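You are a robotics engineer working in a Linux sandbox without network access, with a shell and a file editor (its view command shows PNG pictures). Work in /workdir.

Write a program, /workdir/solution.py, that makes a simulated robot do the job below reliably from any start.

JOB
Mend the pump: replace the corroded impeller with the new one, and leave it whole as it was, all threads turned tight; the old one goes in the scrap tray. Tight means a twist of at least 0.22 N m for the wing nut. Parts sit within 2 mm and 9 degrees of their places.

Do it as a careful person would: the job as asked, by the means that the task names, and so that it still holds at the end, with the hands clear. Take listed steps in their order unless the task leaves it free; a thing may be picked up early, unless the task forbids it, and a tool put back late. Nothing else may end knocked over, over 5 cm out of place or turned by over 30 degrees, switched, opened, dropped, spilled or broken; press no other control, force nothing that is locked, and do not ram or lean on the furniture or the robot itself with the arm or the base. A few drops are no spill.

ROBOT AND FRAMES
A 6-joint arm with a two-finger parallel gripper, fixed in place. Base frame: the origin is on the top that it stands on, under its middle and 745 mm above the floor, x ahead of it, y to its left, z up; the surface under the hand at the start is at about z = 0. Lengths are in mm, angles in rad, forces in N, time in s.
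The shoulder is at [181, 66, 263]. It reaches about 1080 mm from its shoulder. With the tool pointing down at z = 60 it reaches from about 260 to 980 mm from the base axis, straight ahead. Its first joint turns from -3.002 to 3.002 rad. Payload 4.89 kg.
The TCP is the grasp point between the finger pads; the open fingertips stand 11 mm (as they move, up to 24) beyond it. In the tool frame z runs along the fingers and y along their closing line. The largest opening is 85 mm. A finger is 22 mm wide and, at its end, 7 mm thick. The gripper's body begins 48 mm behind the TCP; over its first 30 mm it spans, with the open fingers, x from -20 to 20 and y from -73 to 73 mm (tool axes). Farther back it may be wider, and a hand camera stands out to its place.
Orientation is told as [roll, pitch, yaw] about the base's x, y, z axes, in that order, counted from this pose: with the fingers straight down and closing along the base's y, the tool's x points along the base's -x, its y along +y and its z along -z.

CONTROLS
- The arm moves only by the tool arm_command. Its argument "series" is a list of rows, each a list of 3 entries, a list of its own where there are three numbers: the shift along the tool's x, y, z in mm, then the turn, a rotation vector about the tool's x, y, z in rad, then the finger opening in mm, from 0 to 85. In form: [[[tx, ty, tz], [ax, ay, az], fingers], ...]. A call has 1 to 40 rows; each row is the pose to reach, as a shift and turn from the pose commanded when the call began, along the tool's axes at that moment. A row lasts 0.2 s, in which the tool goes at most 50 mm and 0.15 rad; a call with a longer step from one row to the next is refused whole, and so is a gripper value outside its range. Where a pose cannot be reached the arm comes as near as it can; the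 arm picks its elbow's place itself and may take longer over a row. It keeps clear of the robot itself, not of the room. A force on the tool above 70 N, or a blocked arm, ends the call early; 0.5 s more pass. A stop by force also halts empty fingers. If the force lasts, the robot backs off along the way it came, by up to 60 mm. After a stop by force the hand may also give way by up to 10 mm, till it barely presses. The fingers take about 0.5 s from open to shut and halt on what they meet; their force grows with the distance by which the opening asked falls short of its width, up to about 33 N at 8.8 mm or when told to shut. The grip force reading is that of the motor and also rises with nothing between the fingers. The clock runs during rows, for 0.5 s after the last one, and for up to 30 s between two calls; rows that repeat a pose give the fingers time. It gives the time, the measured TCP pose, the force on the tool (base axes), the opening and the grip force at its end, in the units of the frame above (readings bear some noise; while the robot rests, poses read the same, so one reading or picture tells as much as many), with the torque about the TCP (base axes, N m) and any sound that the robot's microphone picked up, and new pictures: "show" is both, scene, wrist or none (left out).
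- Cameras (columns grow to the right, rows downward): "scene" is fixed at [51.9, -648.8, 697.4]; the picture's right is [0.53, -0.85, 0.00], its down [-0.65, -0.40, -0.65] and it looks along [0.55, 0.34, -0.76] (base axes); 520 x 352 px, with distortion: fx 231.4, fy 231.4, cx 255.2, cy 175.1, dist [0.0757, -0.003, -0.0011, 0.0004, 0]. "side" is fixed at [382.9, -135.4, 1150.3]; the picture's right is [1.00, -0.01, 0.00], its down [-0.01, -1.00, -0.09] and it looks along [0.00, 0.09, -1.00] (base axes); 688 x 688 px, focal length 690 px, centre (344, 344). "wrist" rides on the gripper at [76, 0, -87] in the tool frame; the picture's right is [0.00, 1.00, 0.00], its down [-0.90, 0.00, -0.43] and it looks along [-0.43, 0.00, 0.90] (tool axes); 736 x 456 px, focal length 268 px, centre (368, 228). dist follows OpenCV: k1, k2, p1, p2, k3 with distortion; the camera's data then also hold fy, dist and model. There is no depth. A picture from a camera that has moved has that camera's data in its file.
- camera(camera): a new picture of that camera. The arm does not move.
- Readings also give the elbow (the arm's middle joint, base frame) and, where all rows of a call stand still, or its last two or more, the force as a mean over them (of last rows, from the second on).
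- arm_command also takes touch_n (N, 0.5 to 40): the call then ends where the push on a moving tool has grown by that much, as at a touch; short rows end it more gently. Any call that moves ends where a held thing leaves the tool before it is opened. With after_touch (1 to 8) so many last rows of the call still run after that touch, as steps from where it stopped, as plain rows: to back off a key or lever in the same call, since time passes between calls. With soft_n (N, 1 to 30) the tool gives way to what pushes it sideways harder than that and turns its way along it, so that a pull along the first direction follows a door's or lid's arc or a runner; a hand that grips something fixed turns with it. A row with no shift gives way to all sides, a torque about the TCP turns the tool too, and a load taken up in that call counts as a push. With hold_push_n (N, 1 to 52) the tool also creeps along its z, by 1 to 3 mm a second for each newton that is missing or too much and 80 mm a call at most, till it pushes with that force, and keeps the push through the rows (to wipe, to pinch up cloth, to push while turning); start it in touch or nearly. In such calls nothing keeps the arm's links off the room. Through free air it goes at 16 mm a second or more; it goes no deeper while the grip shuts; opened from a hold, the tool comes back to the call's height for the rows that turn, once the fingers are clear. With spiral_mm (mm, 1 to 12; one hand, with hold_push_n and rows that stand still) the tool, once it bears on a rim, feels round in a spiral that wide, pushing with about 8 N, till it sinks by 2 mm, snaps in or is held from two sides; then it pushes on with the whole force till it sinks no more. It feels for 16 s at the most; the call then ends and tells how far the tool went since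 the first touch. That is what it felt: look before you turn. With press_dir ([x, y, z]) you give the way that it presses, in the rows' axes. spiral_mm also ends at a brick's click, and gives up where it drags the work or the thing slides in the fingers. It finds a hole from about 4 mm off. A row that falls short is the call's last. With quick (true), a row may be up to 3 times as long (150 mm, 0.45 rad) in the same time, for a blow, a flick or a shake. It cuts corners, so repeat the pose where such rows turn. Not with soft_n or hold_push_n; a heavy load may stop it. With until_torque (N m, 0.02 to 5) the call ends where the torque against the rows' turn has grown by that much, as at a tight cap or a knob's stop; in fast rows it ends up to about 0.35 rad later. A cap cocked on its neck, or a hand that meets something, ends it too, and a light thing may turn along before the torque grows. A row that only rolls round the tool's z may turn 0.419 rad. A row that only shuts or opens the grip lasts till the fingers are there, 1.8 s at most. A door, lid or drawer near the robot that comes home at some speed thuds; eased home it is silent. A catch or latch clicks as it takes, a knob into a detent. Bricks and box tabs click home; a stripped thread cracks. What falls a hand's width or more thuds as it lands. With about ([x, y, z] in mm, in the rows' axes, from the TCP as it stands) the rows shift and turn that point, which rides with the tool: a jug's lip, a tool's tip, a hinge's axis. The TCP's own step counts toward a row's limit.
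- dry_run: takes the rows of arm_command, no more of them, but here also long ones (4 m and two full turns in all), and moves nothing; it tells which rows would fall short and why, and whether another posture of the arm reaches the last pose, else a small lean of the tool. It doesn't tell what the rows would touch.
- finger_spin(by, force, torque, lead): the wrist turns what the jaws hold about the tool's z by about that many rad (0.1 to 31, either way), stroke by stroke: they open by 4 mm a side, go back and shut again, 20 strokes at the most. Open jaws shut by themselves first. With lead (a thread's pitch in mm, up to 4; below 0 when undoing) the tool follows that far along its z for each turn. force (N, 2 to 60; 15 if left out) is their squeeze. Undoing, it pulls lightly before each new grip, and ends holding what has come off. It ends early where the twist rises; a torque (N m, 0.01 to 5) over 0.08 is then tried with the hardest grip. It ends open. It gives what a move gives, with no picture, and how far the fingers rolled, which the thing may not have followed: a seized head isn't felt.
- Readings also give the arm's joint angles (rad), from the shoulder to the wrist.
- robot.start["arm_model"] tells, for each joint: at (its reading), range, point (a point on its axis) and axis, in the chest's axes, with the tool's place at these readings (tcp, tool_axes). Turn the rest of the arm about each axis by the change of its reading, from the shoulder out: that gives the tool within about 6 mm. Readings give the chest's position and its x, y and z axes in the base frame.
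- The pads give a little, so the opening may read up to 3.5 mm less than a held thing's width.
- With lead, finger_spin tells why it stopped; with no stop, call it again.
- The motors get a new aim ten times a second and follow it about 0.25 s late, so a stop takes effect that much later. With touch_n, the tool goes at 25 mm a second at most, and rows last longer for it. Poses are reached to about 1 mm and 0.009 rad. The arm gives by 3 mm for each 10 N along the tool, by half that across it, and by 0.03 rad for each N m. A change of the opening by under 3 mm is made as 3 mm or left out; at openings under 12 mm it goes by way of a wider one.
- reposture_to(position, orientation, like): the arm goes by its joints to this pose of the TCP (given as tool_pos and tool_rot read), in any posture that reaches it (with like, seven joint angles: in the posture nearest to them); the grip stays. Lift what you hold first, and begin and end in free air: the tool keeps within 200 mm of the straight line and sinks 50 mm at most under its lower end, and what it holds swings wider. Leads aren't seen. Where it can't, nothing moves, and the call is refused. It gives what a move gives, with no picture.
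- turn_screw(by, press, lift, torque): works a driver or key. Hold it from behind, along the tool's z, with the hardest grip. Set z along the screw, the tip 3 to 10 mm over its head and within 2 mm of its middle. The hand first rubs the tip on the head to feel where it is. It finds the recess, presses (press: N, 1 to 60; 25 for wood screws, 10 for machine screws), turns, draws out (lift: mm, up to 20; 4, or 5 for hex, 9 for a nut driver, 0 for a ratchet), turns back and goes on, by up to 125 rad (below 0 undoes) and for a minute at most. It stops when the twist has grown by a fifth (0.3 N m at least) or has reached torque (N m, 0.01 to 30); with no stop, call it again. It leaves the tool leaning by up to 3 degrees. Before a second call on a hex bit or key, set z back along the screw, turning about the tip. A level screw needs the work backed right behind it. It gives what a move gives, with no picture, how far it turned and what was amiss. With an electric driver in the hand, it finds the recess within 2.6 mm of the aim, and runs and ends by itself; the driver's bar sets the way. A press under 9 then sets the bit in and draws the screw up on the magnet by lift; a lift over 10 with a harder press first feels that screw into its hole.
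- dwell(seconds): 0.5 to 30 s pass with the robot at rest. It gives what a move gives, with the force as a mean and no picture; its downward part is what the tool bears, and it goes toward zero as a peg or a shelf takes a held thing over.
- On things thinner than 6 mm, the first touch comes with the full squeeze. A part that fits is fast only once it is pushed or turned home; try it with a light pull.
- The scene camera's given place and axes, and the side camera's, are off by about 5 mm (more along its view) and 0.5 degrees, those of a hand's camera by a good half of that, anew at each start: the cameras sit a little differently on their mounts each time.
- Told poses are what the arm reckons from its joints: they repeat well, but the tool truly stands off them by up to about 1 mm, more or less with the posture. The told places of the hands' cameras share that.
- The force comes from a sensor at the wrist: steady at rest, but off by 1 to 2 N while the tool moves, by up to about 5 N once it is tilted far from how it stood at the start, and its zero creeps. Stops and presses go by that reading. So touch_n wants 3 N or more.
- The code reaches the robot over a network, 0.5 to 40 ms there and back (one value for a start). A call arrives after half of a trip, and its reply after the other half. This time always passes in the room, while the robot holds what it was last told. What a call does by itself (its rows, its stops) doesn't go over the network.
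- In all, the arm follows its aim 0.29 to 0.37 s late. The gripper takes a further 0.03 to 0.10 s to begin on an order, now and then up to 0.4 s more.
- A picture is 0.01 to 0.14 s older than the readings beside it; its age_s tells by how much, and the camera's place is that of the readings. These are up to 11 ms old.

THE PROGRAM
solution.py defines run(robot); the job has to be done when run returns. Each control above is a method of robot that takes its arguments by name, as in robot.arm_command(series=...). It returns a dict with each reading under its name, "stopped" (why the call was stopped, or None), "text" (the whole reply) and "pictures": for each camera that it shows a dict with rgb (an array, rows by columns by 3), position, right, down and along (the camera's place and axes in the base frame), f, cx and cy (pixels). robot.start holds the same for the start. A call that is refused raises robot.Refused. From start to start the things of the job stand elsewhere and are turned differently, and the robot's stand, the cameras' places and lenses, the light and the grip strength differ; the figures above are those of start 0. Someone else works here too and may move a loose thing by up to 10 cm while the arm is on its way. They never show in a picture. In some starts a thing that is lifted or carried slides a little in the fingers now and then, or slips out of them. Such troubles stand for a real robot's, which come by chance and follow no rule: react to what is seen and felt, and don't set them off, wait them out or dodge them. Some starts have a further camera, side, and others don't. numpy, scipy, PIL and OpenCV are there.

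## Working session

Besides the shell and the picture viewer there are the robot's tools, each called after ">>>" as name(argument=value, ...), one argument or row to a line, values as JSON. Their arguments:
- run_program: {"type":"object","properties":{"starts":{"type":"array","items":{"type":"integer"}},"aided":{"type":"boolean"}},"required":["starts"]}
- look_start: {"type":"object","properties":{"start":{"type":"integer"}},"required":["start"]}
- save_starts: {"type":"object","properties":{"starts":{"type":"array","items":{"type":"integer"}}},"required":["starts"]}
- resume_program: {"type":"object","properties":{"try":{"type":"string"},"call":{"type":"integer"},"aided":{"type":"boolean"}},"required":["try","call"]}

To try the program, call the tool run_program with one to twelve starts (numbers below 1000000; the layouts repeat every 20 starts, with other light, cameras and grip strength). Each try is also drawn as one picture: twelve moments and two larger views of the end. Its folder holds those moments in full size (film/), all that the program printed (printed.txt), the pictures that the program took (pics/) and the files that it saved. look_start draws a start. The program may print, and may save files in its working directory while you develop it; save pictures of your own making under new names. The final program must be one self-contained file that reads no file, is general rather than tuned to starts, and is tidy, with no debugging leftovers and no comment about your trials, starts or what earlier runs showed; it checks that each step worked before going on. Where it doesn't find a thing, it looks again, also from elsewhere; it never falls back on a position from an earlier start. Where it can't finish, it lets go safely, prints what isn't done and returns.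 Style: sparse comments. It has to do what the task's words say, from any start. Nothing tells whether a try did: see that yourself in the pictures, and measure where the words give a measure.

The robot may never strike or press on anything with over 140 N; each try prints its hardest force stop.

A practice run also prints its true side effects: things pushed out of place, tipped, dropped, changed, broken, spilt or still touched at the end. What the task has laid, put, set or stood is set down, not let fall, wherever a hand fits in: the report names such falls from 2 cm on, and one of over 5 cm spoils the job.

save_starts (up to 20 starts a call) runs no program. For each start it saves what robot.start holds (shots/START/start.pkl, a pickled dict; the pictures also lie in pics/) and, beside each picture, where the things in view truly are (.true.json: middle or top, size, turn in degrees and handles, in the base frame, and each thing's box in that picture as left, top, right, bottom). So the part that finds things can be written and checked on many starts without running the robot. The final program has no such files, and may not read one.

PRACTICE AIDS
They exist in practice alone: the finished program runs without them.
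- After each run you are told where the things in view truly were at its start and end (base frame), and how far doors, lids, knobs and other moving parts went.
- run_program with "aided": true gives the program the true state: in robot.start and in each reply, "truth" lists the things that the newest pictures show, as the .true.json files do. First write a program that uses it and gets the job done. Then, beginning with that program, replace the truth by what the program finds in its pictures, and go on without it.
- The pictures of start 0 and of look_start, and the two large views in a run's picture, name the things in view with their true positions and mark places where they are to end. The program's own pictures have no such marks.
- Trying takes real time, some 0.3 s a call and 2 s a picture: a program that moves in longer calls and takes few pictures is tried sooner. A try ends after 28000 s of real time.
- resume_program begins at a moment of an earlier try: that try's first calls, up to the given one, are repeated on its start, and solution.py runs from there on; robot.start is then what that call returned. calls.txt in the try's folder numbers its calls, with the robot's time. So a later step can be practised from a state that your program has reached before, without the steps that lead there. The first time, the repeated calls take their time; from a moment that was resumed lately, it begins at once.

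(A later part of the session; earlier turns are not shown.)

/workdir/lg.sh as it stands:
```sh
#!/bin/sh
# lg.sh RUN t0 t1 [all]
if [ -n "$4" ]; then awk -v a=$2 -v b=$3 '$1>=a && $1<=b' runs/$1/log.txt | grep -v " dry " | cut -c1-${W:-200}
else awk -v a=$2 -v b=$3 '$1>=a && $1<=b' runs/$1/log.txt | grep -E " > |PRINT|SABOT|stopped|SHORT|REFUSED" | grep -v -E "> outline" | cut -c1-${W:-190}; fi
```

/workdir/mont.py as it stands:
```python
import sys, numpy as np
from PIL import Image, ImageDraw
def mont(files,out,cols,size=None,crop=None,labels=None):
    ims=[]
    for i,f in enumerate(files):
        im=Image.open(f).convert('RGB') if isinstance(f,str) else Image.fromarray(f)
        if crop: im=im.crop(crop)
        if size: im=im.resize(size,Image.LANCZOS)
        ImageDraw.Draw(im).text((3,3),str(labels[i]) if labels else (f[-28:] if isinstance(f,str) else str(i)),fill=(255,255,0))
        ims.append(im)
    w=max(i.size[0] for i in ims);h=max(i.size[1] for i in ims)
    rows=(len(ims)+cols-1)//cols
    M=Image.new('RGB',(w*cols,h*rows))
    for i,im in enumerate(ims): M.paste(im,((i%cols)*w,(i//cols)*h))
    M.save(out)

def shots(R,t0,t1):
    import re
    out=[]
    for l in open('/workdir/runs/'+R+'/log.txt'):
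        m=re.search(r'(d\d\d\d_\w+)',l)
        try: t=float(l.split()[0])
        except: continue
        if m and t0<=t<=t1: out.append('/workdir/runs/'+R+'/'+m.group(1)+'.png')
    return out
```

```bash
cd /workdir; W=200 ./lg.sh 035_start10 170 192 all | grep -v -E "> match|look_|candid" | cut -c1-185 | head -14;  awk '$1>=185 && $1<=193' runs/035_start10/log.txt | grep dry | cut -c12-170 | sed 's/#[0-9]* //' | head -7; echo; W=200 ./lg.sh 035_start13 780 796 all | grep -v -E "> match|look_|candid" | cut -c1-185 | head -14;  awk '$1>=790 && $1<=796' runs/035_start13/log.txt | grep dry | cut -c12-170 | sed 's/#[0-9]* //' | head -7; echo; W=200 ./lg.sh 035_start2 940 1015 all | grep -v -E "> match|look_|candid" | cut -c1-185 | head -30; grep -B6 "passed its limit" runs/035_start18/log.txt | cut -c1-200
```

```text
 182.0 #92   > outline [-2.495, 3.743, 0.0, 0.0, -0.0, 0.001] share 0.67
 182.0 #92   > outline [-0.291, -0.112, 0.0, 0.0, -0.0, 0.017] share 0.47
 182.0 #92   > refit new impeller [148.0, -214.6, 0.0] y35.4 t0 TRUE [148.0, -216.0, 13.0] y130.0 t0 0.1s
 182.0 #93 fetch/take 11 {'touch_n': 5} [148.8, -236.4, 57.4] [0.0, 0.52, -1.57] w 37.2 F [-0.7, 0.3, 2.5] Tz -0.06    d028_take
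 185.0 #94 fetch/take 7 {'touch_n': 5} [147.6, -224.0, 35.1] [0.0, 0.52, -1.57] w 37.2 F [-0.9, 0.3, 2.8] Tz -0.07    d029_take
 187.1 #94   > grasp new impeller FIRM  w 24 yaw -1.57 lean [ 0.52 -0.    0.  ]
 187.1 #95 take/close_on 2  [148.9, -224.3, 35.3] [0.0, 0.52, -1.57] w 37.2 F [-1.5, 0.3, 2.8] Tz -0.13    
 188.2 #96 take/close_on 3  [149.0, -224.3, 35.3] [0.0, 0.52, -1.58] w 24.0 F [-0.93, 0.33, 2.85] Tz -0.12    
 189.7 #96   > hold new impeller in hand [-9.1  0.  35.4] 0.0s
 189.7 #97 fetch/lift 7  [148.7, -237.0, 65.9] [0.0, 0.52, -1.57] w 24.0 F [-1.0, 0.6, 0.5] Tz -0.1    
 191.7 #97   > spots new impeller [[370.0, -501.0, 0.0], [418.0, -501.0, 0.0], [422.0, -549.0, 0.0]] 0.1s
 191.7 #673 PRINT FAIL 2 there is no room for the new impeller
 191.7 #673 PRINT FAIL new 2 there is no room for the new impeller
 191.7 #673 PRINT END new 2
   dry park/set_down row 1 (row 1: the arm would meet the robot's body; short by 76.0 mm and 0.0 rad; another p
   dry park/set_down row 1 (row 1: the arm would meet the robot's body; short by 76.0 mm and 0.0 rad; another p
    dry park/set_down row 1 (row 1: the arm would meet the robot's body; short by 76.0 mm and 0.0 rad; another p
    dry park/set_down row 1 (row 1: the arm would meet the robot's body; short by 76.0 mm and 0.0 rad; another p
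    dry park/set_down row 1 (row 1: the arm would meet the robot's body; short by 76.0 mm and 0.0 rad; another p
    dry park/set_down row 1 (row 1: the arm would meet the robot's body; short by 76.0 mm and 0.0 rad; another p
    dry park/set_down row 1 (row 1: the arm would meet the robot's body; short by 76.0 mm and 0.0 rad; another p

 786.0 #576   > outline [0.114, -0.027, 0.001, -0.0, 0.0, 0.0] share 0.62
 786.0 #576   > outline [0.113, -0.323, 0.001, 0.0, -0.0, -0.017] share 0.62
 786.0 #576   > refit new impeller [-23.0, -570.3, 0.0] y74.6 t0 TRUE [-22.0, -569.0, 13.0] y164.0 t0 0.1s
 786.0 #577 fetch/take 9 {'touch_n': 5} [-26.5, -581.1, 61.5] [0.0, 0.26, -1.83] w 37.2 F [-0.6, -1.1, -0.1] Tz 0.0    d108_take
 788.7 #578 fetch/take 7 {'touch_n': 5} [-24.4, -574.9, 37.5] [0.0, 0.26, -1.83] w 37.2 F [-0.9, -0.8, -0.4] Tz -0.01    d109_take
 790.9 #578   > grasp new impeller FIRM  w 24 yaw -1.83 lean [ 0.25 -0.07  0.  ]
 790.9 #579 take/close_on 2  [-24.4, -575.0, 37.6] [0.0, 0.26, -1.83] w 37.2 F [-0.9, -0.2, -0.6] Tz -0.01    
 792.0 #580 take/close_on 3  [-24.4, -575.0, 37.6] [0.0, 0.26, -1.83] w 24.0 F [-1.03, -0.48, -0.17] Tz 0.0    
 793.5 #580   > hold new impeller in hand [-4.8 -0.  37.6] 0.0s
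 793.5 #581 fetch/lift 5  [-25.1, -578.4, 58.1] [0.0, 0.26, -1.83] w 24.0 F [-0.6, -0.3, -2.3] Tz -0.03    
 795.2 #581   > spots new impeller [[103.0, -717.0, 0.0], [103.0, -765.0, 0.0], [147.0, -733.0, 0.0]] 0.1s
 795.2 #1157 PRINT FAIL 8 there is no room for the new impeller
 795.2 #1157 PRINT FAIL new 8 there is no room for the new impeller
 795.2 #1157 PRINT END new 8
    dry park/set_down row 3 (row 3: the arm would meet the robot's body; short by 0.0 mm and 0.105 rad; another 
    dry park/set_down row 3, 4 (row 3: the arm would meet the robot's body; short by 0.0 mm and 0.105 rad; anoth
    dry park/set_down row 3, 4 (row 3: the arm would meet the robot's body; short by 0.0 mm and 0.105 rad; anoth
    dry park/set_down row 3, 4, 5 (row 3: the arm would meet the robot's body; short by 0.0 mm and 0.105 rad; an
    dry park/set_down row 3 (row 3: the arm would meet the robot's body; short by 0.0 mm and 0.105 rad; another 
    dry park/set_down row 3 (row 3: the arm would meet the robot's body; short by 0.0 mm and 0.105 rad; another 
    dry park/set_down row 3 (row 3: the arm would meet the robot's body; short by 0.0 mm and 0.105 rad; another 

 942.2 #339   > examine corroded impeller [254.0, -277.9, 0.0] y0.9 t0 TRUE [254.0, -278.0, 13.0] y49.0 t0 6.7s
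 942.2 #341 fetch/take 29  [254.0, -277.8, 100.2] [0.0, 0.01, -0.38] w 46.4 F [-0.97, 0.63, 0.16] Tz -0.02    d094_take
 956.4 #341   > outline [0.13, 0.081, -0.0, -0.0, -0.0, 0.119] share 0.78
 956.4 #341   > outline [0.137, -0.044, -0.0, 0.0, -0.0, -0.058] share 0.75
 956.4 #341   > refit corroded impeller [254.3, -277.9, -0.0] y47.1 t0 TRUE [254.0, -278.0, 13.0] y49.0 t0 0.1s
 956.4 #342 fetch/take 10 {'touch_n': 5} [254.4, -278.3, 66.9] [0.0, 0.0, -0.37] w 46.4 F [-1.2, 0.2, 0.7] Tz -0.02 stopped in row 10: the force on the tool changed by as much as was as
 959.1 #342   > outline [1.376, -0.186, 0.0, -0.0, -0.0, -0.031] share 0.86
 959.1 #342   > outline [0.104, -0.072, 0.0, 0.0, -0.0, -0.004] share 0.78
 959.1 #342   > refit corroded impeller [254.3, -278.1, 0.0] y50.2 t0 TRUE [254.0, -278.0, 13.0] y49.0 t0 0.1s
 959.1 #343 fetch/take 3  [254.4, -278.3, 67.1] [0.0, 0.0, -0.38] w 46.4 F [-1.01, 0.36, 1.07] Tz -0.02    
 960.5 #344 fetch/take 1  [254.4, -277.9, 106.8] [0.0, 0.01, -0.38] w 46.4 F [-0.9, 0.4, -0.6] Tz -0.05    
 961.5 #344 PRINT Trying again: the corroded impeller wasn't where it had been seen
 993.8 #356   > examine corroded impeller [253.8, -278.1, 0.0] y3.2 t0 TRUE [254.0, -278.0, 13.0] y49.0 t0 6.4s
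 993.8 #358 fetch/take 32  [253.5, -278.1, 101.1] [-0.0, -0.0, 0.05] w 46.4 F [-0.9, 0.45, 0.41] Tz -0.02    d102_take
1008.2 #358   > outline [0.116, 0.145, -0.0, -0.0, -0.0, 0.109] share 0.82
1008.2 #358   > outline [0.24, 0.058, -0.0, -0.0, 0.0, -0.031] share 0.83
1008.2 #358   > refit corroded impeller [254.2, -277.9, -0.0] y48.6 t0 TRUE [254.0, -278.0, 13.0] y49.0 t0 0.1s
1008.2 #359 fetch/take 10 {'touch_n': 5} [254.4, -278.3, 65.9] [-0.0, -0.01, 0.05] w 46.4 F [-1.6, 0.6, 0.3] Tz -0.01 stopped in row 10: the force on the tool changed by as much as was 
1011.0 #359   > outline [1.323, 0.014, -0.0, -0.0, -0.0, 0.087] share 0.86
1011.0 #359   > outline [0.313, -0.1, 0.0, -0.0, 0.0, -0.03] share 0.75
1011.0 #359   > refit corroded impeller [254.3, -277.9, -0.0] y48.7 t0 TRUE [254.0, -278.0, 13.0] y49.0 t0 0.1s
1011.0 #360 fetch/take 3  [254.5, -278.4, 66.1] [-0.0, -0.01, 0.05] w 46.4 F [-1.82, 1.08, 1.13] Tz -0.02    
1012.4 #361 fetch/take 1  [254.4, -277.8, 105.6] [-0.0, -0.0, 0.05] w 46.4 F [-1.2, 0.2, -0.1] Tz -0.05    
1013.3 #361 PRINT Trying again: the corroded impeller wasn't where it had been seen
1474.5 #841   > refit corroded impeller None TRUE [-766.0, -813.0, -708.0] y-52.0 t137 0.1s
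1474.5 #842 fetch/take 9 {'touch_n': 5} [355.8, -436.2, 67.1] [-0.0, -0.0, -2.83] w 82.4 F [0.7, 0.0, 1.1] Tz 0.02    d196_take
1477.1 #843 fetch/take 6 {'touch_n': 5} [355.9, -436.1, 42.4] [-0.0, -0.0, -2.83] w 82.4 F [0.4, -0.3, 0.6] Tz 0.02    d197_take
1479.0 #843   > grasp corroded impeller FIRM low w 62 yaw -2.83 lean [0. 0. 0.]
1479.0 #844 take/close_on 10 {'touch_n': 3} [355.9, -436.4, 32.2] [-0.0, -0.0, -2.83] w 82.4 F [0.3, 0.1, 0.6] Tz 0.01    
1481.7 #845 take/close_on 2  [355.9, -436.0, 38.1] [-0.0, -0.0, -2.83] w 82.4 F [0.7, -0.2, -0.1] Tz 0.0    
1482.7 #846 take/close_on 3  [356.5, -436.8, 44.0] [0.0, -0.0, -2.83] w 0.0 F [0.98, 1.49, 7.49] Tz 0.03 stopped in row 1: the force on the tool passed its limit at 70 N (the    
```

```bash
cd /workdir; W=200 ./lg.sh 035_start2 1040 1270 all | grep -E "stopped|grasp" | cut -c1-135; ls runs/035_start2/film; python3 -c "
from mont import *
mont(shots('035_start2',955,960)+shots('035_start2',1055,1058)+['/workdir/runs/035_start2/film/'+f for f in sorted(__import__('os').listdir('/workdir/runs/035_start2/film'))[8:11]],'v/a.png',3)"
```

```text
1052.5 #378 fetch/take 10 {'touch_n': 5} [254.1, -278.2, 66.3] [0.0, -0.0, -0.7] w 46.4 F [-1.1, 0.9, 0.7] Tz -0.02 stopped in row 10: 
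1095.4 #395 fetch/take 10 {'touch_n': 5} [254.7, -278.5, 66.6] [0.0, -0.0, -0.33] w 46.4 F [-2.1, 0.9, 2.0] Tz 0.02 stopped in row 10: 
1141.8 #414 fetch/take 10 {'touch_n': 5} [255.0, -279.0, 66.5] [-0.0, 0.0, 0.05] w 46.4 F [-2.8, 2.1, 4.3] Tz 0.05 stopped in row 10: t
1191.0 #433 fetch/take 11 {'touch_n': 5} [254.7, -278.5, 66.4] [0.0, -0.0, -0.73] w 46.4 F [-1.7, 1.8, 3.5] Tz 0.04 stopped in row 11: 
1249.1 #452   > grasp corroded impeller FIRM  w 24 yaw 0.26 lean [ 0.07 -0.25  0.  ]
1260.5 #458 park/set_down 18 {'touch_n': 3} [134.8, -373.1, 37.3] [0.0, -0.26, -1.74] w 23.6 F [-1.7, 0.2, -0.8] Tz 0.06 stopped in row
00_0s.png
01_43s.png
02_89s.png
03_137s.png
04_210s.png
05_307s.png
06_430s.png
07_607s.png
08_842s.png
09_991s.png
10_1163s.png
11_1343s.png
```

View /workdir/v/a.png

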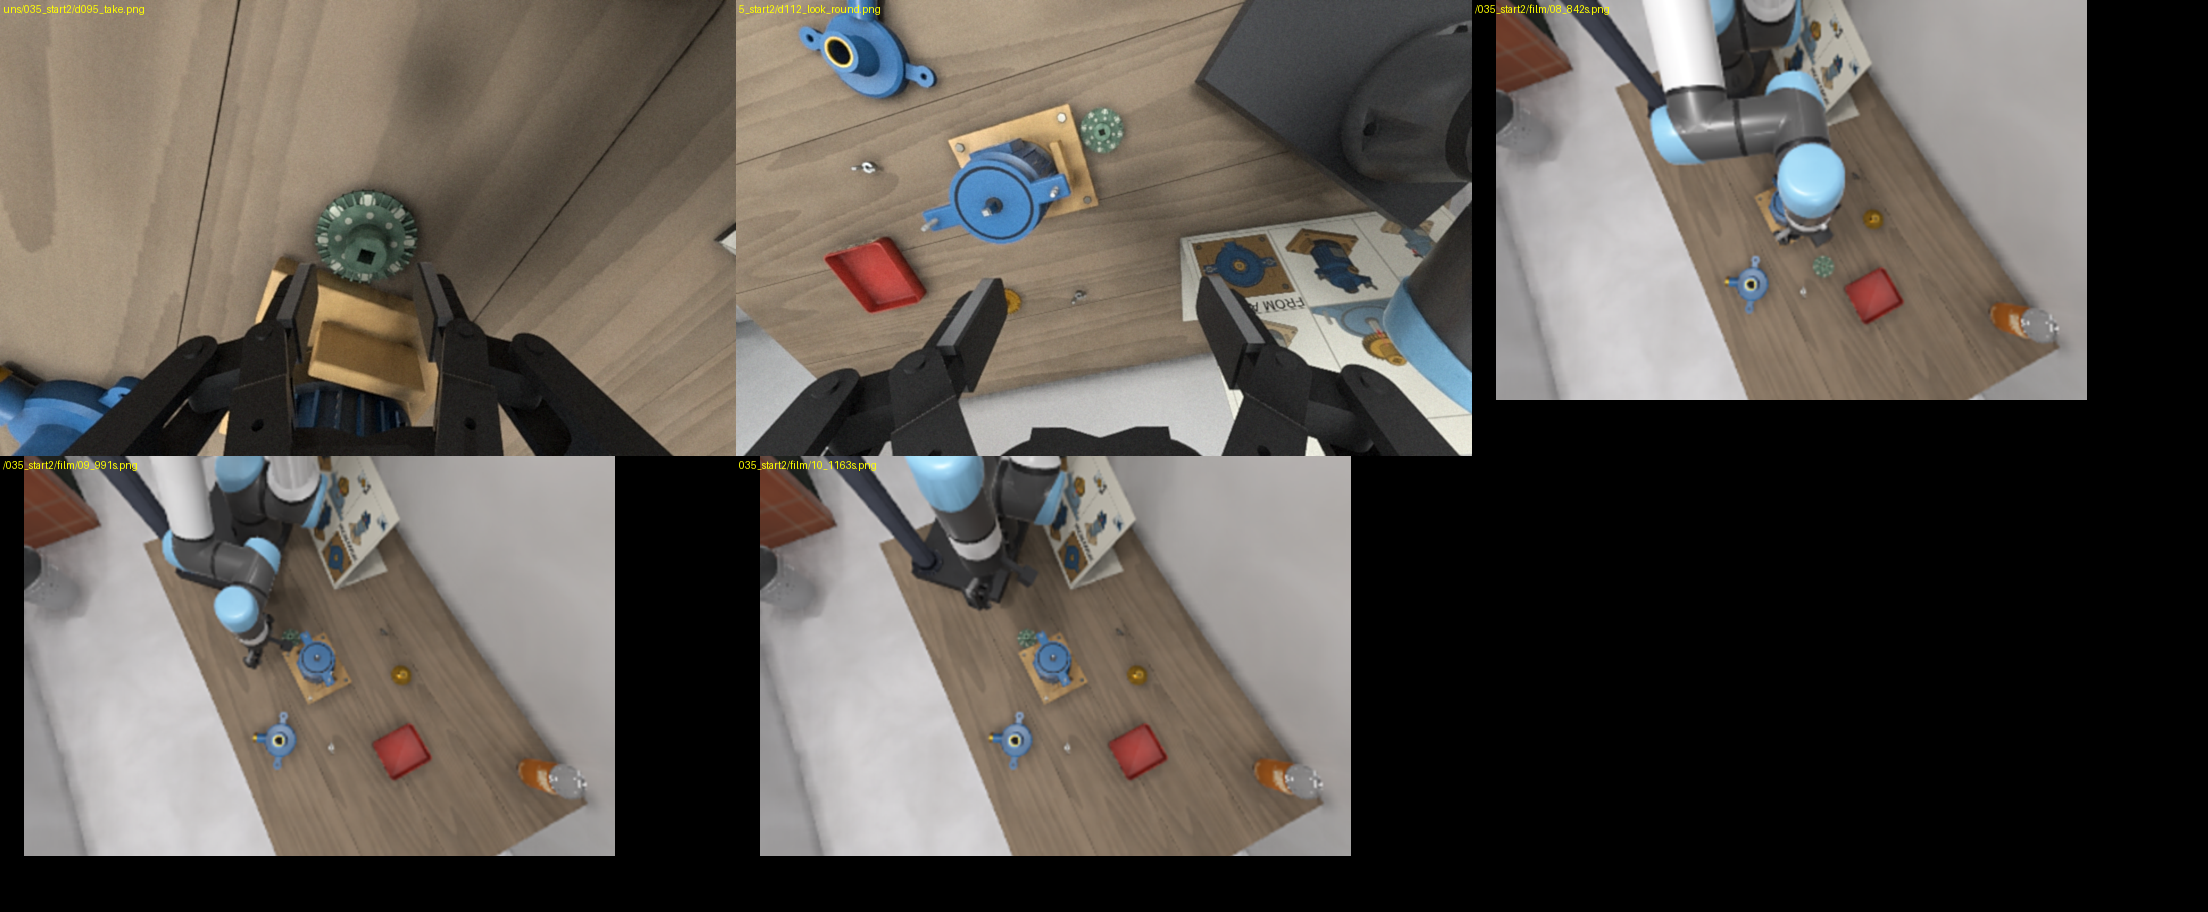

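```bash
cd /workdir && cat build.sh && wc -l dev/{arm,see,parts,plan,job}.py && cat dev/arm.py dev/plan.py
```

```text
#!/bin/sh
cd /workdir/dev && cat arm.py see.py parts.py plan.py job.py "$@" > ../solution.py && python3 -c "import ast;ast.parse(open('/workdir/solution.py').read())" && wc -l ../solution.py
  269 dev/arm.py
  264 dev/see.py
  380 dev/parts.py
  411 dev/plan.py
  625 dev/job.py
 1949 total
import collections
import functools
import itertools
import math

import cv2
import numpy as np
from scipy import ndimage, optimize
from scipy.spatial.distance import cdist
from scipy.spatial.transform import Rotation

PI = math.pi
UP = np.array([0.0, 0.0, 1.0])
DOWN = np.diag([-1.0, 1.0, -1.0])
EYE = np.array([76.0, 0.0, -87.0])


class Missed(Exception):
    """Something went wrong that another attempt may mend."""


class Trouble(Exception):
    """The job can't be finished."""


def turn(vector):
    return cv2.Rodrigues(np.array(vector, float))[0]


def rz(angle):
    return turn([0, 0, angle])


def heading(angle):
    return np.array([math.cos(angle), math.sin(angle), 0.0])


def bearing(v):
    return math.atan2(v[1], v[0])


def wrap(angle, period=2 * PI):
    return (angle + period / 2) % period - period / 2


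def at(point, z):
    return np.array([point[0], point[1], z], float)


def apart(a, b):
    return math.hypot(a[0] - b[0], a[1] - b[1])


def attitude(yaw, lean):
    return turn(lean) @ rz(yaw) @ DOWN


def fingertip(opening):
    """How far the fingertips stand beyond the TCP."""
    return 24 - 57.15 * (0.995 - math.sqrt(1 - (opening / 114.3 - 0.105) ** 2))


FINGER_BOXES = 9


def hand_boxes(opening):
    """The hand as boxes in the tool frame: first what its camera sees, then the rest."""
    w, tip = opening / 2, fingertip(opening)
    finger = [((-11, w, tip - 20), (11, w + 8, tip)), ((-11, w, tip - 40), (11, w + 13, tip - 20)),
              ((-20, w, tip - 62), (20, w + 32, tip - 33)), ((-20, 0, -90), (20, 62 + w / 4, tip - 50))]
    other = [((lo[0], -hi[1], lo[2]), (hi[0], -lo[1], hi[2])) for lo, hi in finger]
    return np.array(finger + other + [((-36, -36, -80), (36, 36, -62)), ((-38, -38, -150), (38, 38, -80)),
                                      ((38, -24, -118), (100, 24, -74)), ((-46, -46, -300), (46, 46, -150))])


def box_points(low, high, gap):
    ticks = [np.linspace(a, b, math.ceil((b - a) / gap) + 1) for a, b in zip(low, high)]
    return np.stack(np.meshgrid(*ticks), -1).reshape(-1, 3)


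@functools.lru_cache(maxsize=None)
def hand_points(opening):
    return np.vstack([box_points(low, high, 11 if high[2] > -30 else 19) for low, high in hand_boxes(opening)])


class Pose:
    """A TCP position, an unwrapped yaw, a finger opening and a lean off the vertical."""

    def __init__(self, pos, yaw, grip, lean=(0, 0, 0)):
        self.pos, self.yaw, self.grip = np.array(pos, float), float(yaw), float(grip)
        self.lean = np.array(lean, float)
        self.axes = attitude(self.yaw, self.lean)

    def but(self, **changes):
        fields = dict(pos=self.pos, yaw=self.yaw, grip=self.grip, lean=self.lean)
        return Pose(**{**fields, **changes})

    def raised(self, dz):
        return self.but(pos=self.pos + dz * UP)

    def backed(self, distance):
        return self.but(pos=self.pos - distance * self.axes[:, 2])

    def toward(self, other, t):
        return Pose(self.pos + t * (other.pos - self.pos), self.yaw + t * (other.yaw - self.yaw),
                    other.grip, self.lean + t * (other.lean - self.lean))


class Arm:
    """Moves in absolute poses and keeps track of the pose that was last commanded."""

    ROLL = 2.93

    def __init__(self, robot):
        self.robot, self.last = robot, robot.start
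        model = robot.start["arm_model"]
        self.pivot = np.array(model["point"][0]) + robot.start["chest position"]
        joints = np.array(model["point"] + [model["tcp"]]) - model["point"][0]
        ahead, aside, up = (joints @ rz(model["at"][0])).T
        self.offset, self.forearm_offset, self.shoulder_offset = aside[-1], aside[4], aside[1]
        self.upper_arm, self.forearm = np.hypot(np.diff(ahead), np.diff(up))[2:4]
        last_axis = np.array(model["axis"][-1])
        self.hand_length = (joints[-1] - joints[5]) @ last_axis
        self.wrist_length = np.linalg.norm(joints[-1] - joints[5] - self.hand_length * last_axis)
        self.column = np.linspace(at(self.pivot, 0), self.pivot, 7)
        self.cmd = self.measured(85)
        self.halted = self.hopeless = False

    def measured(self, grip):
        joints = self.last["joint angles"]
        axes = Rotation.from_euler("xyz", self.last["tool_rot"]).as_matrix()
        yaw = math.atan2(axes[1, 0] - axes[0, 1], axes[0, 0] + axes[1, 1])
        yaw = joints[0] - joints[-1] + wrap(yaw - joints[0] + joints[-1])
        lean = Rotation.from_matrix(axes @ rz(-yaw)).as_rotvec()
        return Pose(self.last["tool_pos"], yaw, grip, lean)

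    @property
    def now(self):
        return self.measured(self.cmd.grip)

    @property
    def width(self):
        return self.last["width"]

    @property
    def force(self):
        return np.array(self.last.get("mean force", self.last["ft_force"]))

    def neutral(self, pos):
        """The yaw at which the last joint stands in the middle of its range."""
        r = max(apart(pos, self.pivot), 1.01 * abs(self.offset))
        return bearing(pos - self.pivot) - math.asin(self.offset / r)

    def links(self, pose):
        """The middle line of the arm from the wrist to the shoulder, with the elbow up."""
        axis = pose.axes[:, 2]
        wrist = pose.pos - self.hand_length * axis
        side = heading(self.neutral(wrist) + PI / 2)
        link = np.cross(side, axis)
        knuckle = wrist + self.wrist_length * link / (np.linalg.norm(link) + 1e-9)
        end = knuckle + (self.forearm_offset - self.offset) * side
        back = self.pivot + self.forearm_offset * side - end
        far = np.linalg.norm(back)
        bend = math.acos(np.clip((far ** 2 + self.forearm ** 2 - self.upper_arm ** 2) / (2 * far * self.forearm), -1, 1))
        elbow = end + turn(bend * side) @ back * self.forearm / far
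        joints = (wrist, knuckle, end, elbow, elbow + (self.shoulder_offset - self.forearm_offset) * side,
                  self.pivot + self.shoulder_offset * side)
        return np.vstack([np.linspace(a, b, n, endpoint=False) for a, b, n in zip(joints, joints[1:], (2, 3, 9, 3, 9))])

    def body(self, pose):
        """The middle line of all the robot but its hand."""
        return np.vstack([self.links(pose), self.column])

    def awkward(self, pose):
        """Whether the arm would be all but stretched, or the wrist or the hand too near to the robot itself."""
        body, hand = self.body(pose), pose.pos + hand_points(round(pose.grip))[::3] @ pose.axes.T
        return bool(np.linalg.norm(body[5] - self.pivot) > 0.95 * (self.upper_arm + self.forearm)
                    or cdist(body[:6], self.column).min() < 144 or cdist(hand, body[17:]).min() < 78)

    def upright(self, pose):
        """The pose without its lean; close to the robot it is turned about the wrist."""
        plumb = pose.but(lean=(0, 0, 0))
        return plumb.but(pos=at(self.links(pose)[0], pose.pos[2] + 40)) if self.awkward(plumb) else plumb

    def yaws(self, pos, yaw, period):
        """All equivalents of a yaw that the wrist allows at pos."""
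        middle = self.neutral(pos)
        first = middle + wrap(yaw - middle, period)
        return [y for y in first + period * np.arange(-12, 13) if abs(y - middle) < self.ROLL]

    def series(self, poses):
        here = self.cmd
        return [[(here.axes.T @ (p.pos - here.pos)).tolist(),
                 Rotation.from_matrix(here.axes.T @ p.axes).as_rotvec().tolist(), p.grip] for p in poses]

    def rows(self, poses, step):
        rows, a = [], self.cmd
        for b in poses:
            shift, tilt = np.linalg.norm(b.pos - a.pos), np.linalg.norm(b.lean - a.lean)
            only_roll = rows and shift < 1 and tilt < 1e-6
            angle = abs(b.yaw - a.yaw) + tilt
            n = max(1, math.ceil(shift / step), math.ceil(angle / (0.4 if only_roll else 0.14)))
            rows += [a.toward(b, (i + 1) / n) for i in range(n)]
            a = b
        return rows

    def reaches(self, *poses):
        ways, a = [], self.cmd
        for b in poses:
            n = max(1, math.ceil(abs(b.yaw - a.yaw) / 1.5))
            ways += [a.toward(b, (i + 1) / n) for i in range(n)]
            a = b
        series, before = self.series(ways), np.zeros(3)
        for row in series:
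            # Long rows need their turns counted on past half a turn.
            angle = np.linalg.norm(row[1]) + 1e-9
            before = min((np.array(row[1]) * (1 + k * 2 * PI / angle) for k in (0, -1)),
                         key=lambda v: np.linalg.norm(v - before))
            row[1] = before.tolist()
        if len(series) > 40:
            series = [series[round(i)] for i in np.linspace(0, len(series) - 1, 40)]
        try:
            objection = self.robot.dry_run(series=series).get("would fall short", "")
        except self.robot.Refused as refusal:
            objection = str(refusal)
        self.hopeless = "no clear posture" in objection
        return not objection

    def move(self, *poses, step=40, show=None, **options):
        """Runs through the poses; False if a touch, a force or the arm's reach ended it early."""
        rows = self.rows(poses, step)
        while rows:
            part, rows = rows[:40], rows[40:]
            extra = {"show": show} if show and not rows else {}
            self.last = self.robot.arm_command(series=self.series(part), **extra, **options)
            self.halted = bool(self.last["stopped"]) or any(key.startswith("out of reach") for key in self.last)
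            self.cmd = part[-1]
            if self.halted or "hold_push_n" in options:
                self.cmd = self.now
            if self.halted:
                return False
        return True

    def lines(self, here, goal):
        """Ways to the goal: the straight one, then swings round the first joint. A leaning tool travels upright."""
        far = np.linalg.norm(here.axes - goal.axes) > 0.5 or apart(here.pos, goal.pos) > 60
        a, b = (self.upright(p) if far and np.linalg.norm(p.lean) > 0.2 else p for p in (here, goal))
        yield [here, a, b, goal]
        r0, r1 = apart(a.pos, self.pivot), apart(b.pos, self.pivot)
        a0, a1 = bearing(a.pos - self.pivot), bearing(b.pos - self.pivot)
        swing = np.clip(a1 - a0, -0.5, 0.5)
        for r, dz in ((r0, 0), (r0, 30), (r0 + 15, 60), (r1, 0), (max(r0, r1) + 80, 0)):
            yield [here, a] + [a.toward(b, t / 2).but(pos=at(self.pivot + r * heading(a0 + t * swing), a.pos[2] + dz))
                               for t in (0, 0.5, 1)] + [b, goal]

    def trim(self):
        """In free air: draws the record of the commanded pose toward the measured one."""
        now = self.now
        parted = np.linalg.norm(now.pos - self.cmd.pos) > 1.5 or np.abs(now.axes - self.cmd.axes).max() > 0.012
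        self.cmd = now if parted else self.cmd.toward(now, 0.4)

    def settle(self, pose):
        self.trim()
        self.move(pose, pose)

    def grip(self, opening, show=None):
        pose = self.cmd.but(grip=opening)
        self.move(pose, pose, pose, show=show)
        return self.width


PUMP = [(0, 0, 90, 75, 0, 16), (0, 0, 65, 32, 0, 46), (0, 0, 0, 0, 53, 152), (0, -48, 24, 12, 0, 130)]
FLANGE_FOOT = 135
FLANGE = [(0, 0, 71, 0, 11, 15), (68, 0, 0, 0, 3, 36), (-68, 0, 0, 0, 3, 36), (0, 0, 0, 0, 6, 40)]
BOLTS = np.array([(u, v, 20) for u in (-76, 76) for v in (-61, 61)], float)
PUMP += [(u, v, 0, 0, 7, 23) for u, v, _ in BOLTS]
COVER_SEAT, IMPELLER_SEAT, NUT_SEAT, STUD = 150.0, 152.0, 160.0, 68.0


class Bench:
    """What stands on the table, and how high."""

    CELL, TALL = 4, 275
    LINK = np.vstack([circle(70, 0, 6), circle(64, -42, 12), circle(44, -68, 9), circle(20, -81, 5), -85 * UP])

    def __init__(self, pump, things, arm):
        self.pump, self.things, self.arm = pump, things, arm
        self.wall = math.inf
        self.points = lattice(pump.pos, 700, self.CELL)
        self.table = np.ones(self.points.shape[:2], bool)
        self.bare = self.clutter = self.bulk = self.barred = ~self.table
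        self.leeway = np.full(self.table.shape, math.inf)

    def chart(self, views):
        """Adds the bare table that the views show. What is neither that nor known counts as tall clutter."""
        woods = np.array([view.read(ndimage.grey_opening(view.wood, 4), self.points) for view in views])
        labels, _ = ndimage.label(ndimage.binary_opening(ndimage.binary_closing(woods.max(0) > 0.7), iterations=2))
        wood = labels == np.bincount(labels[labels > 0], minlength=2).argmax()
        known, off_base = self.top(self.points, 22) > 0, np.linalg.norm(self.points, axis=-1) > 250
        if self.wall == math.inf:
            flat = self.pump.local(self.points)[..., :2]
            low, high = flat[wood].min(0), flat[wood].max(0)
            self.table, self.wall = ((flat >= low) & (flat <= high)).all(-1), high[1]
            covered = ([view.read(view.clear, self.points) for view in views] - woods).max(0) > 0.3
            self.bulk = self.hulls(covered & ndimage.binary_erosion(self.table, iterations=4) & off_base & ~known)
        self.bare = (self.bare | self.table & (wood | known)) & ~self.bulk
        unknown = self.table & ~self.bare & off_base
        solid = ndimage.binary_opening(ndimage.binary_closing(unknown, iterations=8), iterations=6)
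        self.clutter = solid | ndimage.binary_dilation(self.bulk, iterations=4)
        self.leeway = ndimage.distance_transform_edt(~self.clutter) * self.CELL

    def hulls(self, chart):
        """The convex hulls of the patches that are too large to be one of the job's things."""
        solid = ndimage.binary_opening(ndimage.binary_closing(chart, iterations=2), iterations=8)
        labels, count = ndimage.label(ndimage.binary_dilation(solid, iterations=8, mask=chart | solid))
        hulls = np.zeros(chart.shape, np.uint8)
        for cells in (np.argwhere(labels == i + 1) for i in range(count)):
            if len(cells) * self.CELL ** 2 > 150 ** 2:
                cv2.fillConvexPoly(hulls, cv2.convexHull(np.int32(cells[:, ::-1])), 1)
        return hulls > 0

    def lookup(self, chart, points):
        index = np.round((points[..., :2] - self.points[0, 0, :2]) / self.CELL).astype(int).clip(0, len(chart) - 1)
        return chart[index[..., 0], index[..., 1]]

    def top(self, points, margin=0.0, skip=None, under=False):
        """The height of whatever is known to stand within margin of each point; under allows for overhangs."""
        top = np.zeros(points.shape[:-1])
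        bodies = [(self.pump, PUMP), (Place(self.pump([0, 0, FLANGE_FOOT]), self.pump.axes), FLANGE)]
        bodies += [t.body for t in self.things if t is not skip and not t.lost]
        for place, solids in bodies:
            flat = ((points - place.pos) @ rz(place.yaw))[..., :2]
< truncated lines 342-431 >
...([0, 0, thing.middle])[2] < 240 and all(apart(t.centre, place.pos) > 12 for t in alike)

    def layers(self, skip):
        """Two charts of heights: below all that overhangs, and on top of it."""
        return [self.top(self.points, 0, skip, under) for under in (True, False)]

    def in_sight(self, eye, points, layers):
        """Whether the eye sees each point past all that stands in the charts."""
        free = points[..., 2] < eye[2] - 20
        for height in np.arange(points[..., 2].min(), min(eye[2], 210), 4):
            along = ((height - points[..., 2:]) / (eye[2] - points[..., 2:])).clip(0, 1)
            passing = points + along * (eye - points)
            free &= self.lookup(layers[int(height > FLANGE_FOOT)], passing) < passing[..., 2]
        return free

    def unhidden(self, view, z, skip):
        """For each pixel, whether it sees down to the height z."""
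        eye = view.origin
        return view.coarse(lambda rays: self.in_sight(
            eye, eye + rays / np.minimum(rays[..., 2:], -0.05) * (z - eye[2]), self.layers(skip)))

    def viewpoints(self, point, thing):
        """Clear poses that show the point from close by, each with its camera's place; the best first."""
        poses = []
        offsets = (0, 0), (50, 70), (50, -70), (76, 0), (-80, 0), (30, 140), (30, -140)
        for yaw, offset in itertools.product(self.arm.yaws(point, 0, PI / 6), offsets):
            pose = Pose(point + rz(yaw) @ [*offset, 58 + thing.radius], yaw, 85)
            hand = self.shape(pose)
            pose = pose.raised(max(0, self.rise(hand, 14, None, False) + 12, self.TALL * bool(self.crowding(hand))))
            for _ in range(3):
                pose = pose.raised(50 * self.arm.awkward(pose))
            eye = pose.pos + pose.axes @ EYE
            sight = np.linspace(point, eye, 30)[3:]
            hidden = self.rise(sight, 6, thing) > 4 or cdist(sight, self.arm.body(pose)).min() < 75
            if not hidden and self.crowding(sight) < 0.3 and not self.arm.awkward(pose):
                cost = np.linalg.norm(eye - point) + 70 * (apart(eye, point) < 30) + 300 * self.crowding(sight)
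                poses.append((cost + 10 * abs(yaw - self.arm.neutral(point)), pose, eye))
        return [(pose, eye) for _, pose, eye in sorted(poses, key=lambda p: p[0])]

    def candidates(self, thing, views, tried=()):
        """Points where the views may show the thing, the likeliest first. Those tried in vain count for less."""
        layers, scores = self.layers(thing), []
        points = np.array([self.points + (tops + max(thing.middle, 6))[..., None] * UP for tops in layers])
        for layer in points:
            shown = np.array([view.read(view.clear, layer) * self.in_sight(view.origin, layer, layers)
                              * ramp(np.linalg.norm(layer - view.origin, axis=-1), 640 + 6 * thing.radius, 450)
                              for view in views])
            score = (shown * [thing.signs(view, layer) for view in views]).sum(0) / np.maximum(shown.sum(0), 1.5)
            scores.append(ndimage.gaussian_filter(score, 0.6))
        ground = ndimage.binary_erosion(ndimage.binary_fill_holes(self.bare), iterations=3)
        fringe = self.table & ~self.bulk & (np.linalg.norm(self.points, axis=-1) > 240)
        score = np.array(scores) * np.where(ground, 1, 0.3 * fringe)
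        if isinstance(thing, Cover):
            ring = max(find_ring(views, self.pump([0, 0, z]), 70)[0] for z in range(196, 240, 6))
            score *= (points[..., 2] < 130) | (ring > 0.1)
        if isinstance(thing, Nut):
            others = [t.place.pos for t in self.things if isinstance(t, Nut) and t is not thing and not t.lost]
            for point, radius in [(bolt, 11) for bolt in self.pump(BOLTS)] + [(p, 24) for p in others]:
                score *= np.linalg.norm((points - point) * [1, 1, 0.2], axis=-1) > radius
        for point in tried:
            score[np.linalg.norm(points - point, axis=-1) < 25] *= 0.55
        return [point for _, point in peaks(score, points, max(0.1, 0.6 * score.max()), 2 * thing.radius, 3)]


def leaning(yaw, angle):
    """The lean about the closing line that lowers the camera's side by angle."""
    return -angle * heading(yaw + PI / 2)


LEANS = (-1.22, 0.61)


def swing(before, after):
    """How far a thing has been turned about the vertical."""
    return Place(np.zeros(3), after.axes @ before.axes.T).yaw


class Grasp:
    """A pose that grips a thing; it is kept relative to the thing, so that it can follow it."""

    def __init__(self, thing, pose, handle=None, lean=0.0, low=False):
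        self.thing, self.start, self.first = thing, thing.place, pose
        self.handle, self.lean, self.low = handle, lean, low
        self.width = handle.width if handle else thing.width
        self.kind = handle.kind if handle else "plain"

    @property
    def pose(self):
        thing, first = self.thing, self.first
        twist = 0.0 if isinstance(thing, Impeller) else swing(self.start, thing.place)
        twist = wrap(twist, PI) if self.start.tilt < 0.1 else twist
        shift = rz(twist) @ (first.pos - self.start([0, 0, thing.middle]))
        return first.but(pos=thing.centre + shift, yaw=first.yaw + twist, lean=rz(twist) @ first.lean)


def bite(thing, pose, width):
    """The thing's points that come between the pads, in the tool frame."""
    points = (thing.place(thing.points) - pose.pos) @ pose.axes
    return points[(np.abs(points[:, 0]) < 10.5) & (points[:, 2] < fingertip(width) - 0.5)]


def headroom(thing, bench, pose, width, margin):
    """How far the hand would have to go up to be clear, both open and shut."""
    return 0.7 + max(bench.rise(bench.shape(pose), margin, thing),
                     bench.rise(bench.shape(pose.but(grip=width)), margin / 3, thing))


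def proper_grasps(thing, bench):
    """(cost, grasp) for the plain grasps and those by a handle."""
    place, arm = thing.place, bench.arm
    if place.tilt < 0.1:
        for yaw in arm.yaws(place.pos, *thing.plain_yaws(place)):
            pose = Pose(place([0, 0, thing.hold]), yaw, thing.opening)
            if headroom(thing, bench, pose, thing.width, 3) <= 0:
                yield 0.2 * (abs(wrap(yaw - place.yaw, PI / 2)) > 0.1), Grasp(thing, pose)
    axis = place.axes[:, 2]
    for handle in thing.handles():
        pinch, opening = place(handle.pinch), handle.width + (20 if handle.width > 35 else 13)
        yaws = [yaw for first in handle.yaws for yaw in arm.yaws(pinch, first, PI)]
        for yaw, lean in itertools.product(yaws, np.arange(-12, 10, 1 if place.tilt > 0.1 else 3) * 0.087):
            askew = wrap(math.atan2(-axis @ heading(yaw), axis[2]) - lean)
            if not handle.askew[0] <= abs(askew) <= handle.askew[1]:
                continue
            pose = Pose(pinch, yaw, opening, leaning(yaw, lean) + handle.cant)
            pose = pose.backed(fingertip(handle.width) - handle.depth)
            rise = headroom(thing, bench, pose, handle.width, 3)
            pose = pose.raised(max(rise, 0))
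            cost = 3 + handle.cost + abs(axis @ pose.axes[:, 1]) + 0.3 * max(rise, 0)
            if handle.kind == "firm":
                left, held = abs(askew + np.clip(-askew, *LEANS)), bite(thing, pose, handle.width)
                if len(held) == 0 or np.ptp(held[:, 1]) < handle.width - 2.5:
                    continue
                cost += 0.6 * abs(askew) + abs(lean) + 1.5 * left + 3 * (left > thing.righting)
            else:
                cost += 3 * abs(lean) + 4
            if rise <= handle.depth + 3:
                yield cost, Grasp(thing, pose, handle, lean, rise > -1)


def rough_grasp(thing, bench, aim, shift):
    """(cost, pose, width, rise) for the deepest clear grip in the attitude of aim, or None."""
    points = (thing.place(thing.points) - aim.pos) @ aim.axes
    for depth in (15, 12.5, 10, 8, 6):
        tip = points[:, 2].min() + depth
        near = points[points[:, 2] < tip + 1]
        x = (near[:, 0].min() + near[:, 0].max()) / 2 + shift
        across = near[np.abs(near[:, 0] - x) < 13, 1]
        if len(across) == 0:
            return None
        width, y = np.ptp(across), (across.min() + across.max()) / 2
        pose = aim.but(pos=aim.pos + aim.axes @ [x, y, tip - fingertip(width)], grip=max(12, width + 8))
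        rise, held = headroom(thing, bench, pose, width, 1.5), bite(thing, pose, width)
        if rise > 30 or len(held) == 0:
            return None
        if rise <= 0:
            left, right = (held[np.abs(held[:, 1] - side) < 1] for side in (held[:, 1].min(), held[:, 1].max()))
            skew = cdist(left[:, ::2], right[:, ::2]).min() / (width + 4)
            shallow = fingertip(width) - max(left[:, 2].min(), right[:, 2].min()) < 2.5
            return 12 - 0.2 * depth + 3 * skew + 2 * shallow + 0.15 * abs(shift), pose, width, rise


def rough_grasps(thing, bench):
    """(cost, grasp) for grips from any side, which only serve to carry the thing to a freer place."""
    yaws, leans = bench.arm.yaws(thing.centre, 0, PI / 10), np.arange(-4, 4) * 0.27
    for yaw, lean, cant in itertools.product(yaws, leans, (0, -0.22, 0.22, -0.45, 0.45)):
        aim = Pose(thing.centre, yaw, 0, leaning(yaw, lean) + cant * heading(yaw))
        if bench.rise(bench.shape(aim.backed(35)), 0, thing) < 10:
            fits = (rough_grasp(thing, bench, aim, shift) for shift in (0, -6, 6))
            for cost, pose, width, rise in itertools.islice(filter(None, fits), 1):
                handle = Handle([yaw], None, None, width, None, "rough")
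                yield cost + abs(lean) + 2 * abs(cant), Grasp(thing, pose, handle, lean, rise > -1.5)


def grasps(thing, bench):
    """Clear grasps, the best first."""
    def ranked(offers):
        for cost, grasp in offers:
            pose = grasp.first
            shut = bench.shape(pose.but(grip=grasp.width))
            cost += 0.15 * abs(pose.yaw - bench.arm.neutral(pose.pos)) + bench.bother(shut, pose, thing)
            cost += sum(2.5 for other in thing.failed if np.linalg.norm(other.first.axes - pose.axes) < 0.4)
            if not bench.walled(shut):
                yield cost + 20 * bench.arm.awkward(pose), grasp

    found = sorted(ranked(proper_grasps(thing, bench)), key=lambda f: f[0])
    good = [grasp for cost, grasp in found[:12] if cost < 11]
    yield from good
    found = found[len(good):] + list(ranked(rough_grasps(thing, bench) if thing.light else []))
    yield from [grasp for _, grasp in sorted(found, key=lambda f: f[0])[:100]]


def drags(thing, bench):
    """Ways to draw a thing along under the shut fingertips, the best first, as (pose on it, pose at the end)."""
    body, found = thing.place(thing.points), []
    crest = body[body[:, 2] > body[:, 2].max() - 3]
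    crest = crest[cdist(crest, crest).sum(1).argmin()]
    for angle in np.arange(16) * PI / 8:
        way = np.array([10, 20, 32, 45])[:, None] * heading(angle)
        snag = np.mean([(bench.top(body + step, 1, thing) > body[:, 2] + 2).mean() for step in way])
        room = sum(bench.rise(body + way[-1], margin, thing) < 3 for margin in (8, 16, 30))
        for yaw, lean in itertools.product(bench.arm.yaws(crest, 0, PI / 6), np.arange(-3, 3) * 0.27):
            pose = Pose(crest + 11 * abs(math.sin(lean)) * UP, yaw, 0, leaning(yaw, lean)).backed(fingertip(0))
            end = pose.but(pos=pose.pos + way[-1])
            if snag < 0.15 and all(bench.rise(bench.shape(p), 2, thing) < 0 for p in (pose, pose.toward(end, 0.5), end)):
                cost = 40 * snag - room + abs(lean) + 0.15 * abs(yaw - bench.arm.neutral(crest))
                found.append((cost + 20 * bench.arm.awkward(pose) + 30 * bench.crowding(bench.shape(end)), pose, end))
    return [way[1:] for way in sorted(found, key=lambda f: f[0])]


def rolling(thing, pose):
    """From a pose with the held thing at a tilt: the poses that swing it upright about its lowest point
    while it pivots between the pads, and the place in which it ends."""
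    place = thing.in_hand.carried(pose)
    body = place(thing.points)
    toe, hinge = body[body[:, 2].argmin()], pose.axes[:, 1]
    angle = math.atan2(np.cross(place.axes[:, 2], UP) @ hinge, place.axes[2, 2])
    end = Place(toe + turn(angle * hinge) @ (place.pos - toe), turn(angle * hinge) @ place.axes)
    if abs(angle) < 0.6 or abs(angle) > thing.righting and thing.grasp.kind != "loose":
        return [], place
    lever = place(thing.grasp.handle.pinch) - toe
    return [pose.but(pos=pose.pos + turn(a * hinge) @ lever - lever) for a in np.linspace(0, angle, 25)[1:]], end


def setdowns(thing, foot, bench, upright):
    """Clear ways to set the held thing down on foot, the best first, as (pose of the touch, poses that roll it
    on from there, its place at the end). It is stood upright if asked and possible, else laid as it was."""
    held, grasp, arm, found = thing.in_hand, thing.grasp, bench.arm, []
    askew = math.atan2(held.axes[0, 2], -held.axes[2, 2])
    loose = grasp.kind == "loose"
    leans = [(grasp.lean, 9.0, loose)]
    if grasp.kind == "rough":
        leans += [(share * grasp.lean, 13 - 3 * share, False) for share in (0.6, 0)]
    if upright and grasp.kind == "firm":
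        for lean in np.arange(-15, 10) * 0.087:
            left = abs(askew + lean)
            if (left < thing.righting or left < abs(askew + grasp.lean) - 0.6) and abs(lean) < abs(askew) + 0.05:
                leans.append((lean, abs(lean) + 2 * left + 2 * (left > thing.righting), True))
    for (lean, cost, righted), yaw in itertools.product(leans, arm.yaws(foot, arm.neutral(foot), PI / 8)):
        pose = Pose(foot, yaw, 0, leaning(yaw, lean))
        end = rolling(thing, pose)[1] if righted else held.carried(pose)
        low = held.carried(pose)(thing.points)[:, 2].min()
        pose = pose.but(pos=2 * foot - at(end([0, 0, thing.middle]), low))
        roll, end = rolling(thing, pose) if righted else ([], held.carried(pose))

        def rise(p):
            return bench.rise(bench.shape(p.but(grip=thing.grip + 14)), 5, thing)
        hand, short = bench.shape(pose, thing), max(rise(pose), 0)
        if short > 5 or bench.walled(hand):
            continue
        roll = list(itertools.takewhile(lambda p: rise(p) < -1, roll))
        cost += 0.3 * abs(wrap(yaw - arm.neutral(foot))) + 0.3 * short + 1.3 * bench.bother(hand, pose, thing)
        plain, period = thing.plain_yaws(end)
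        cost += 1.5 * max(0, abs(wrap(plain - arm.neutral(foot), period)) - 2)
        cost += 1.5 * abs(end.axes[:, 2] @ heading(arm.neutral(foot))) * (end.tilt > thing.righting)
        if roll:
            last = bench.shape(roll[-1], None)
            cost += 0.05 * roll[-1].pos[2] + bench.bother(last, roll[-1], thing) + 100 * bool(bench.walled(last))
        found.append((cost + 20 * arm.awkward(pose), pose, roll, end))
    return [way[1:] for way in sorted(found, key=lambda f: f[0])]
```

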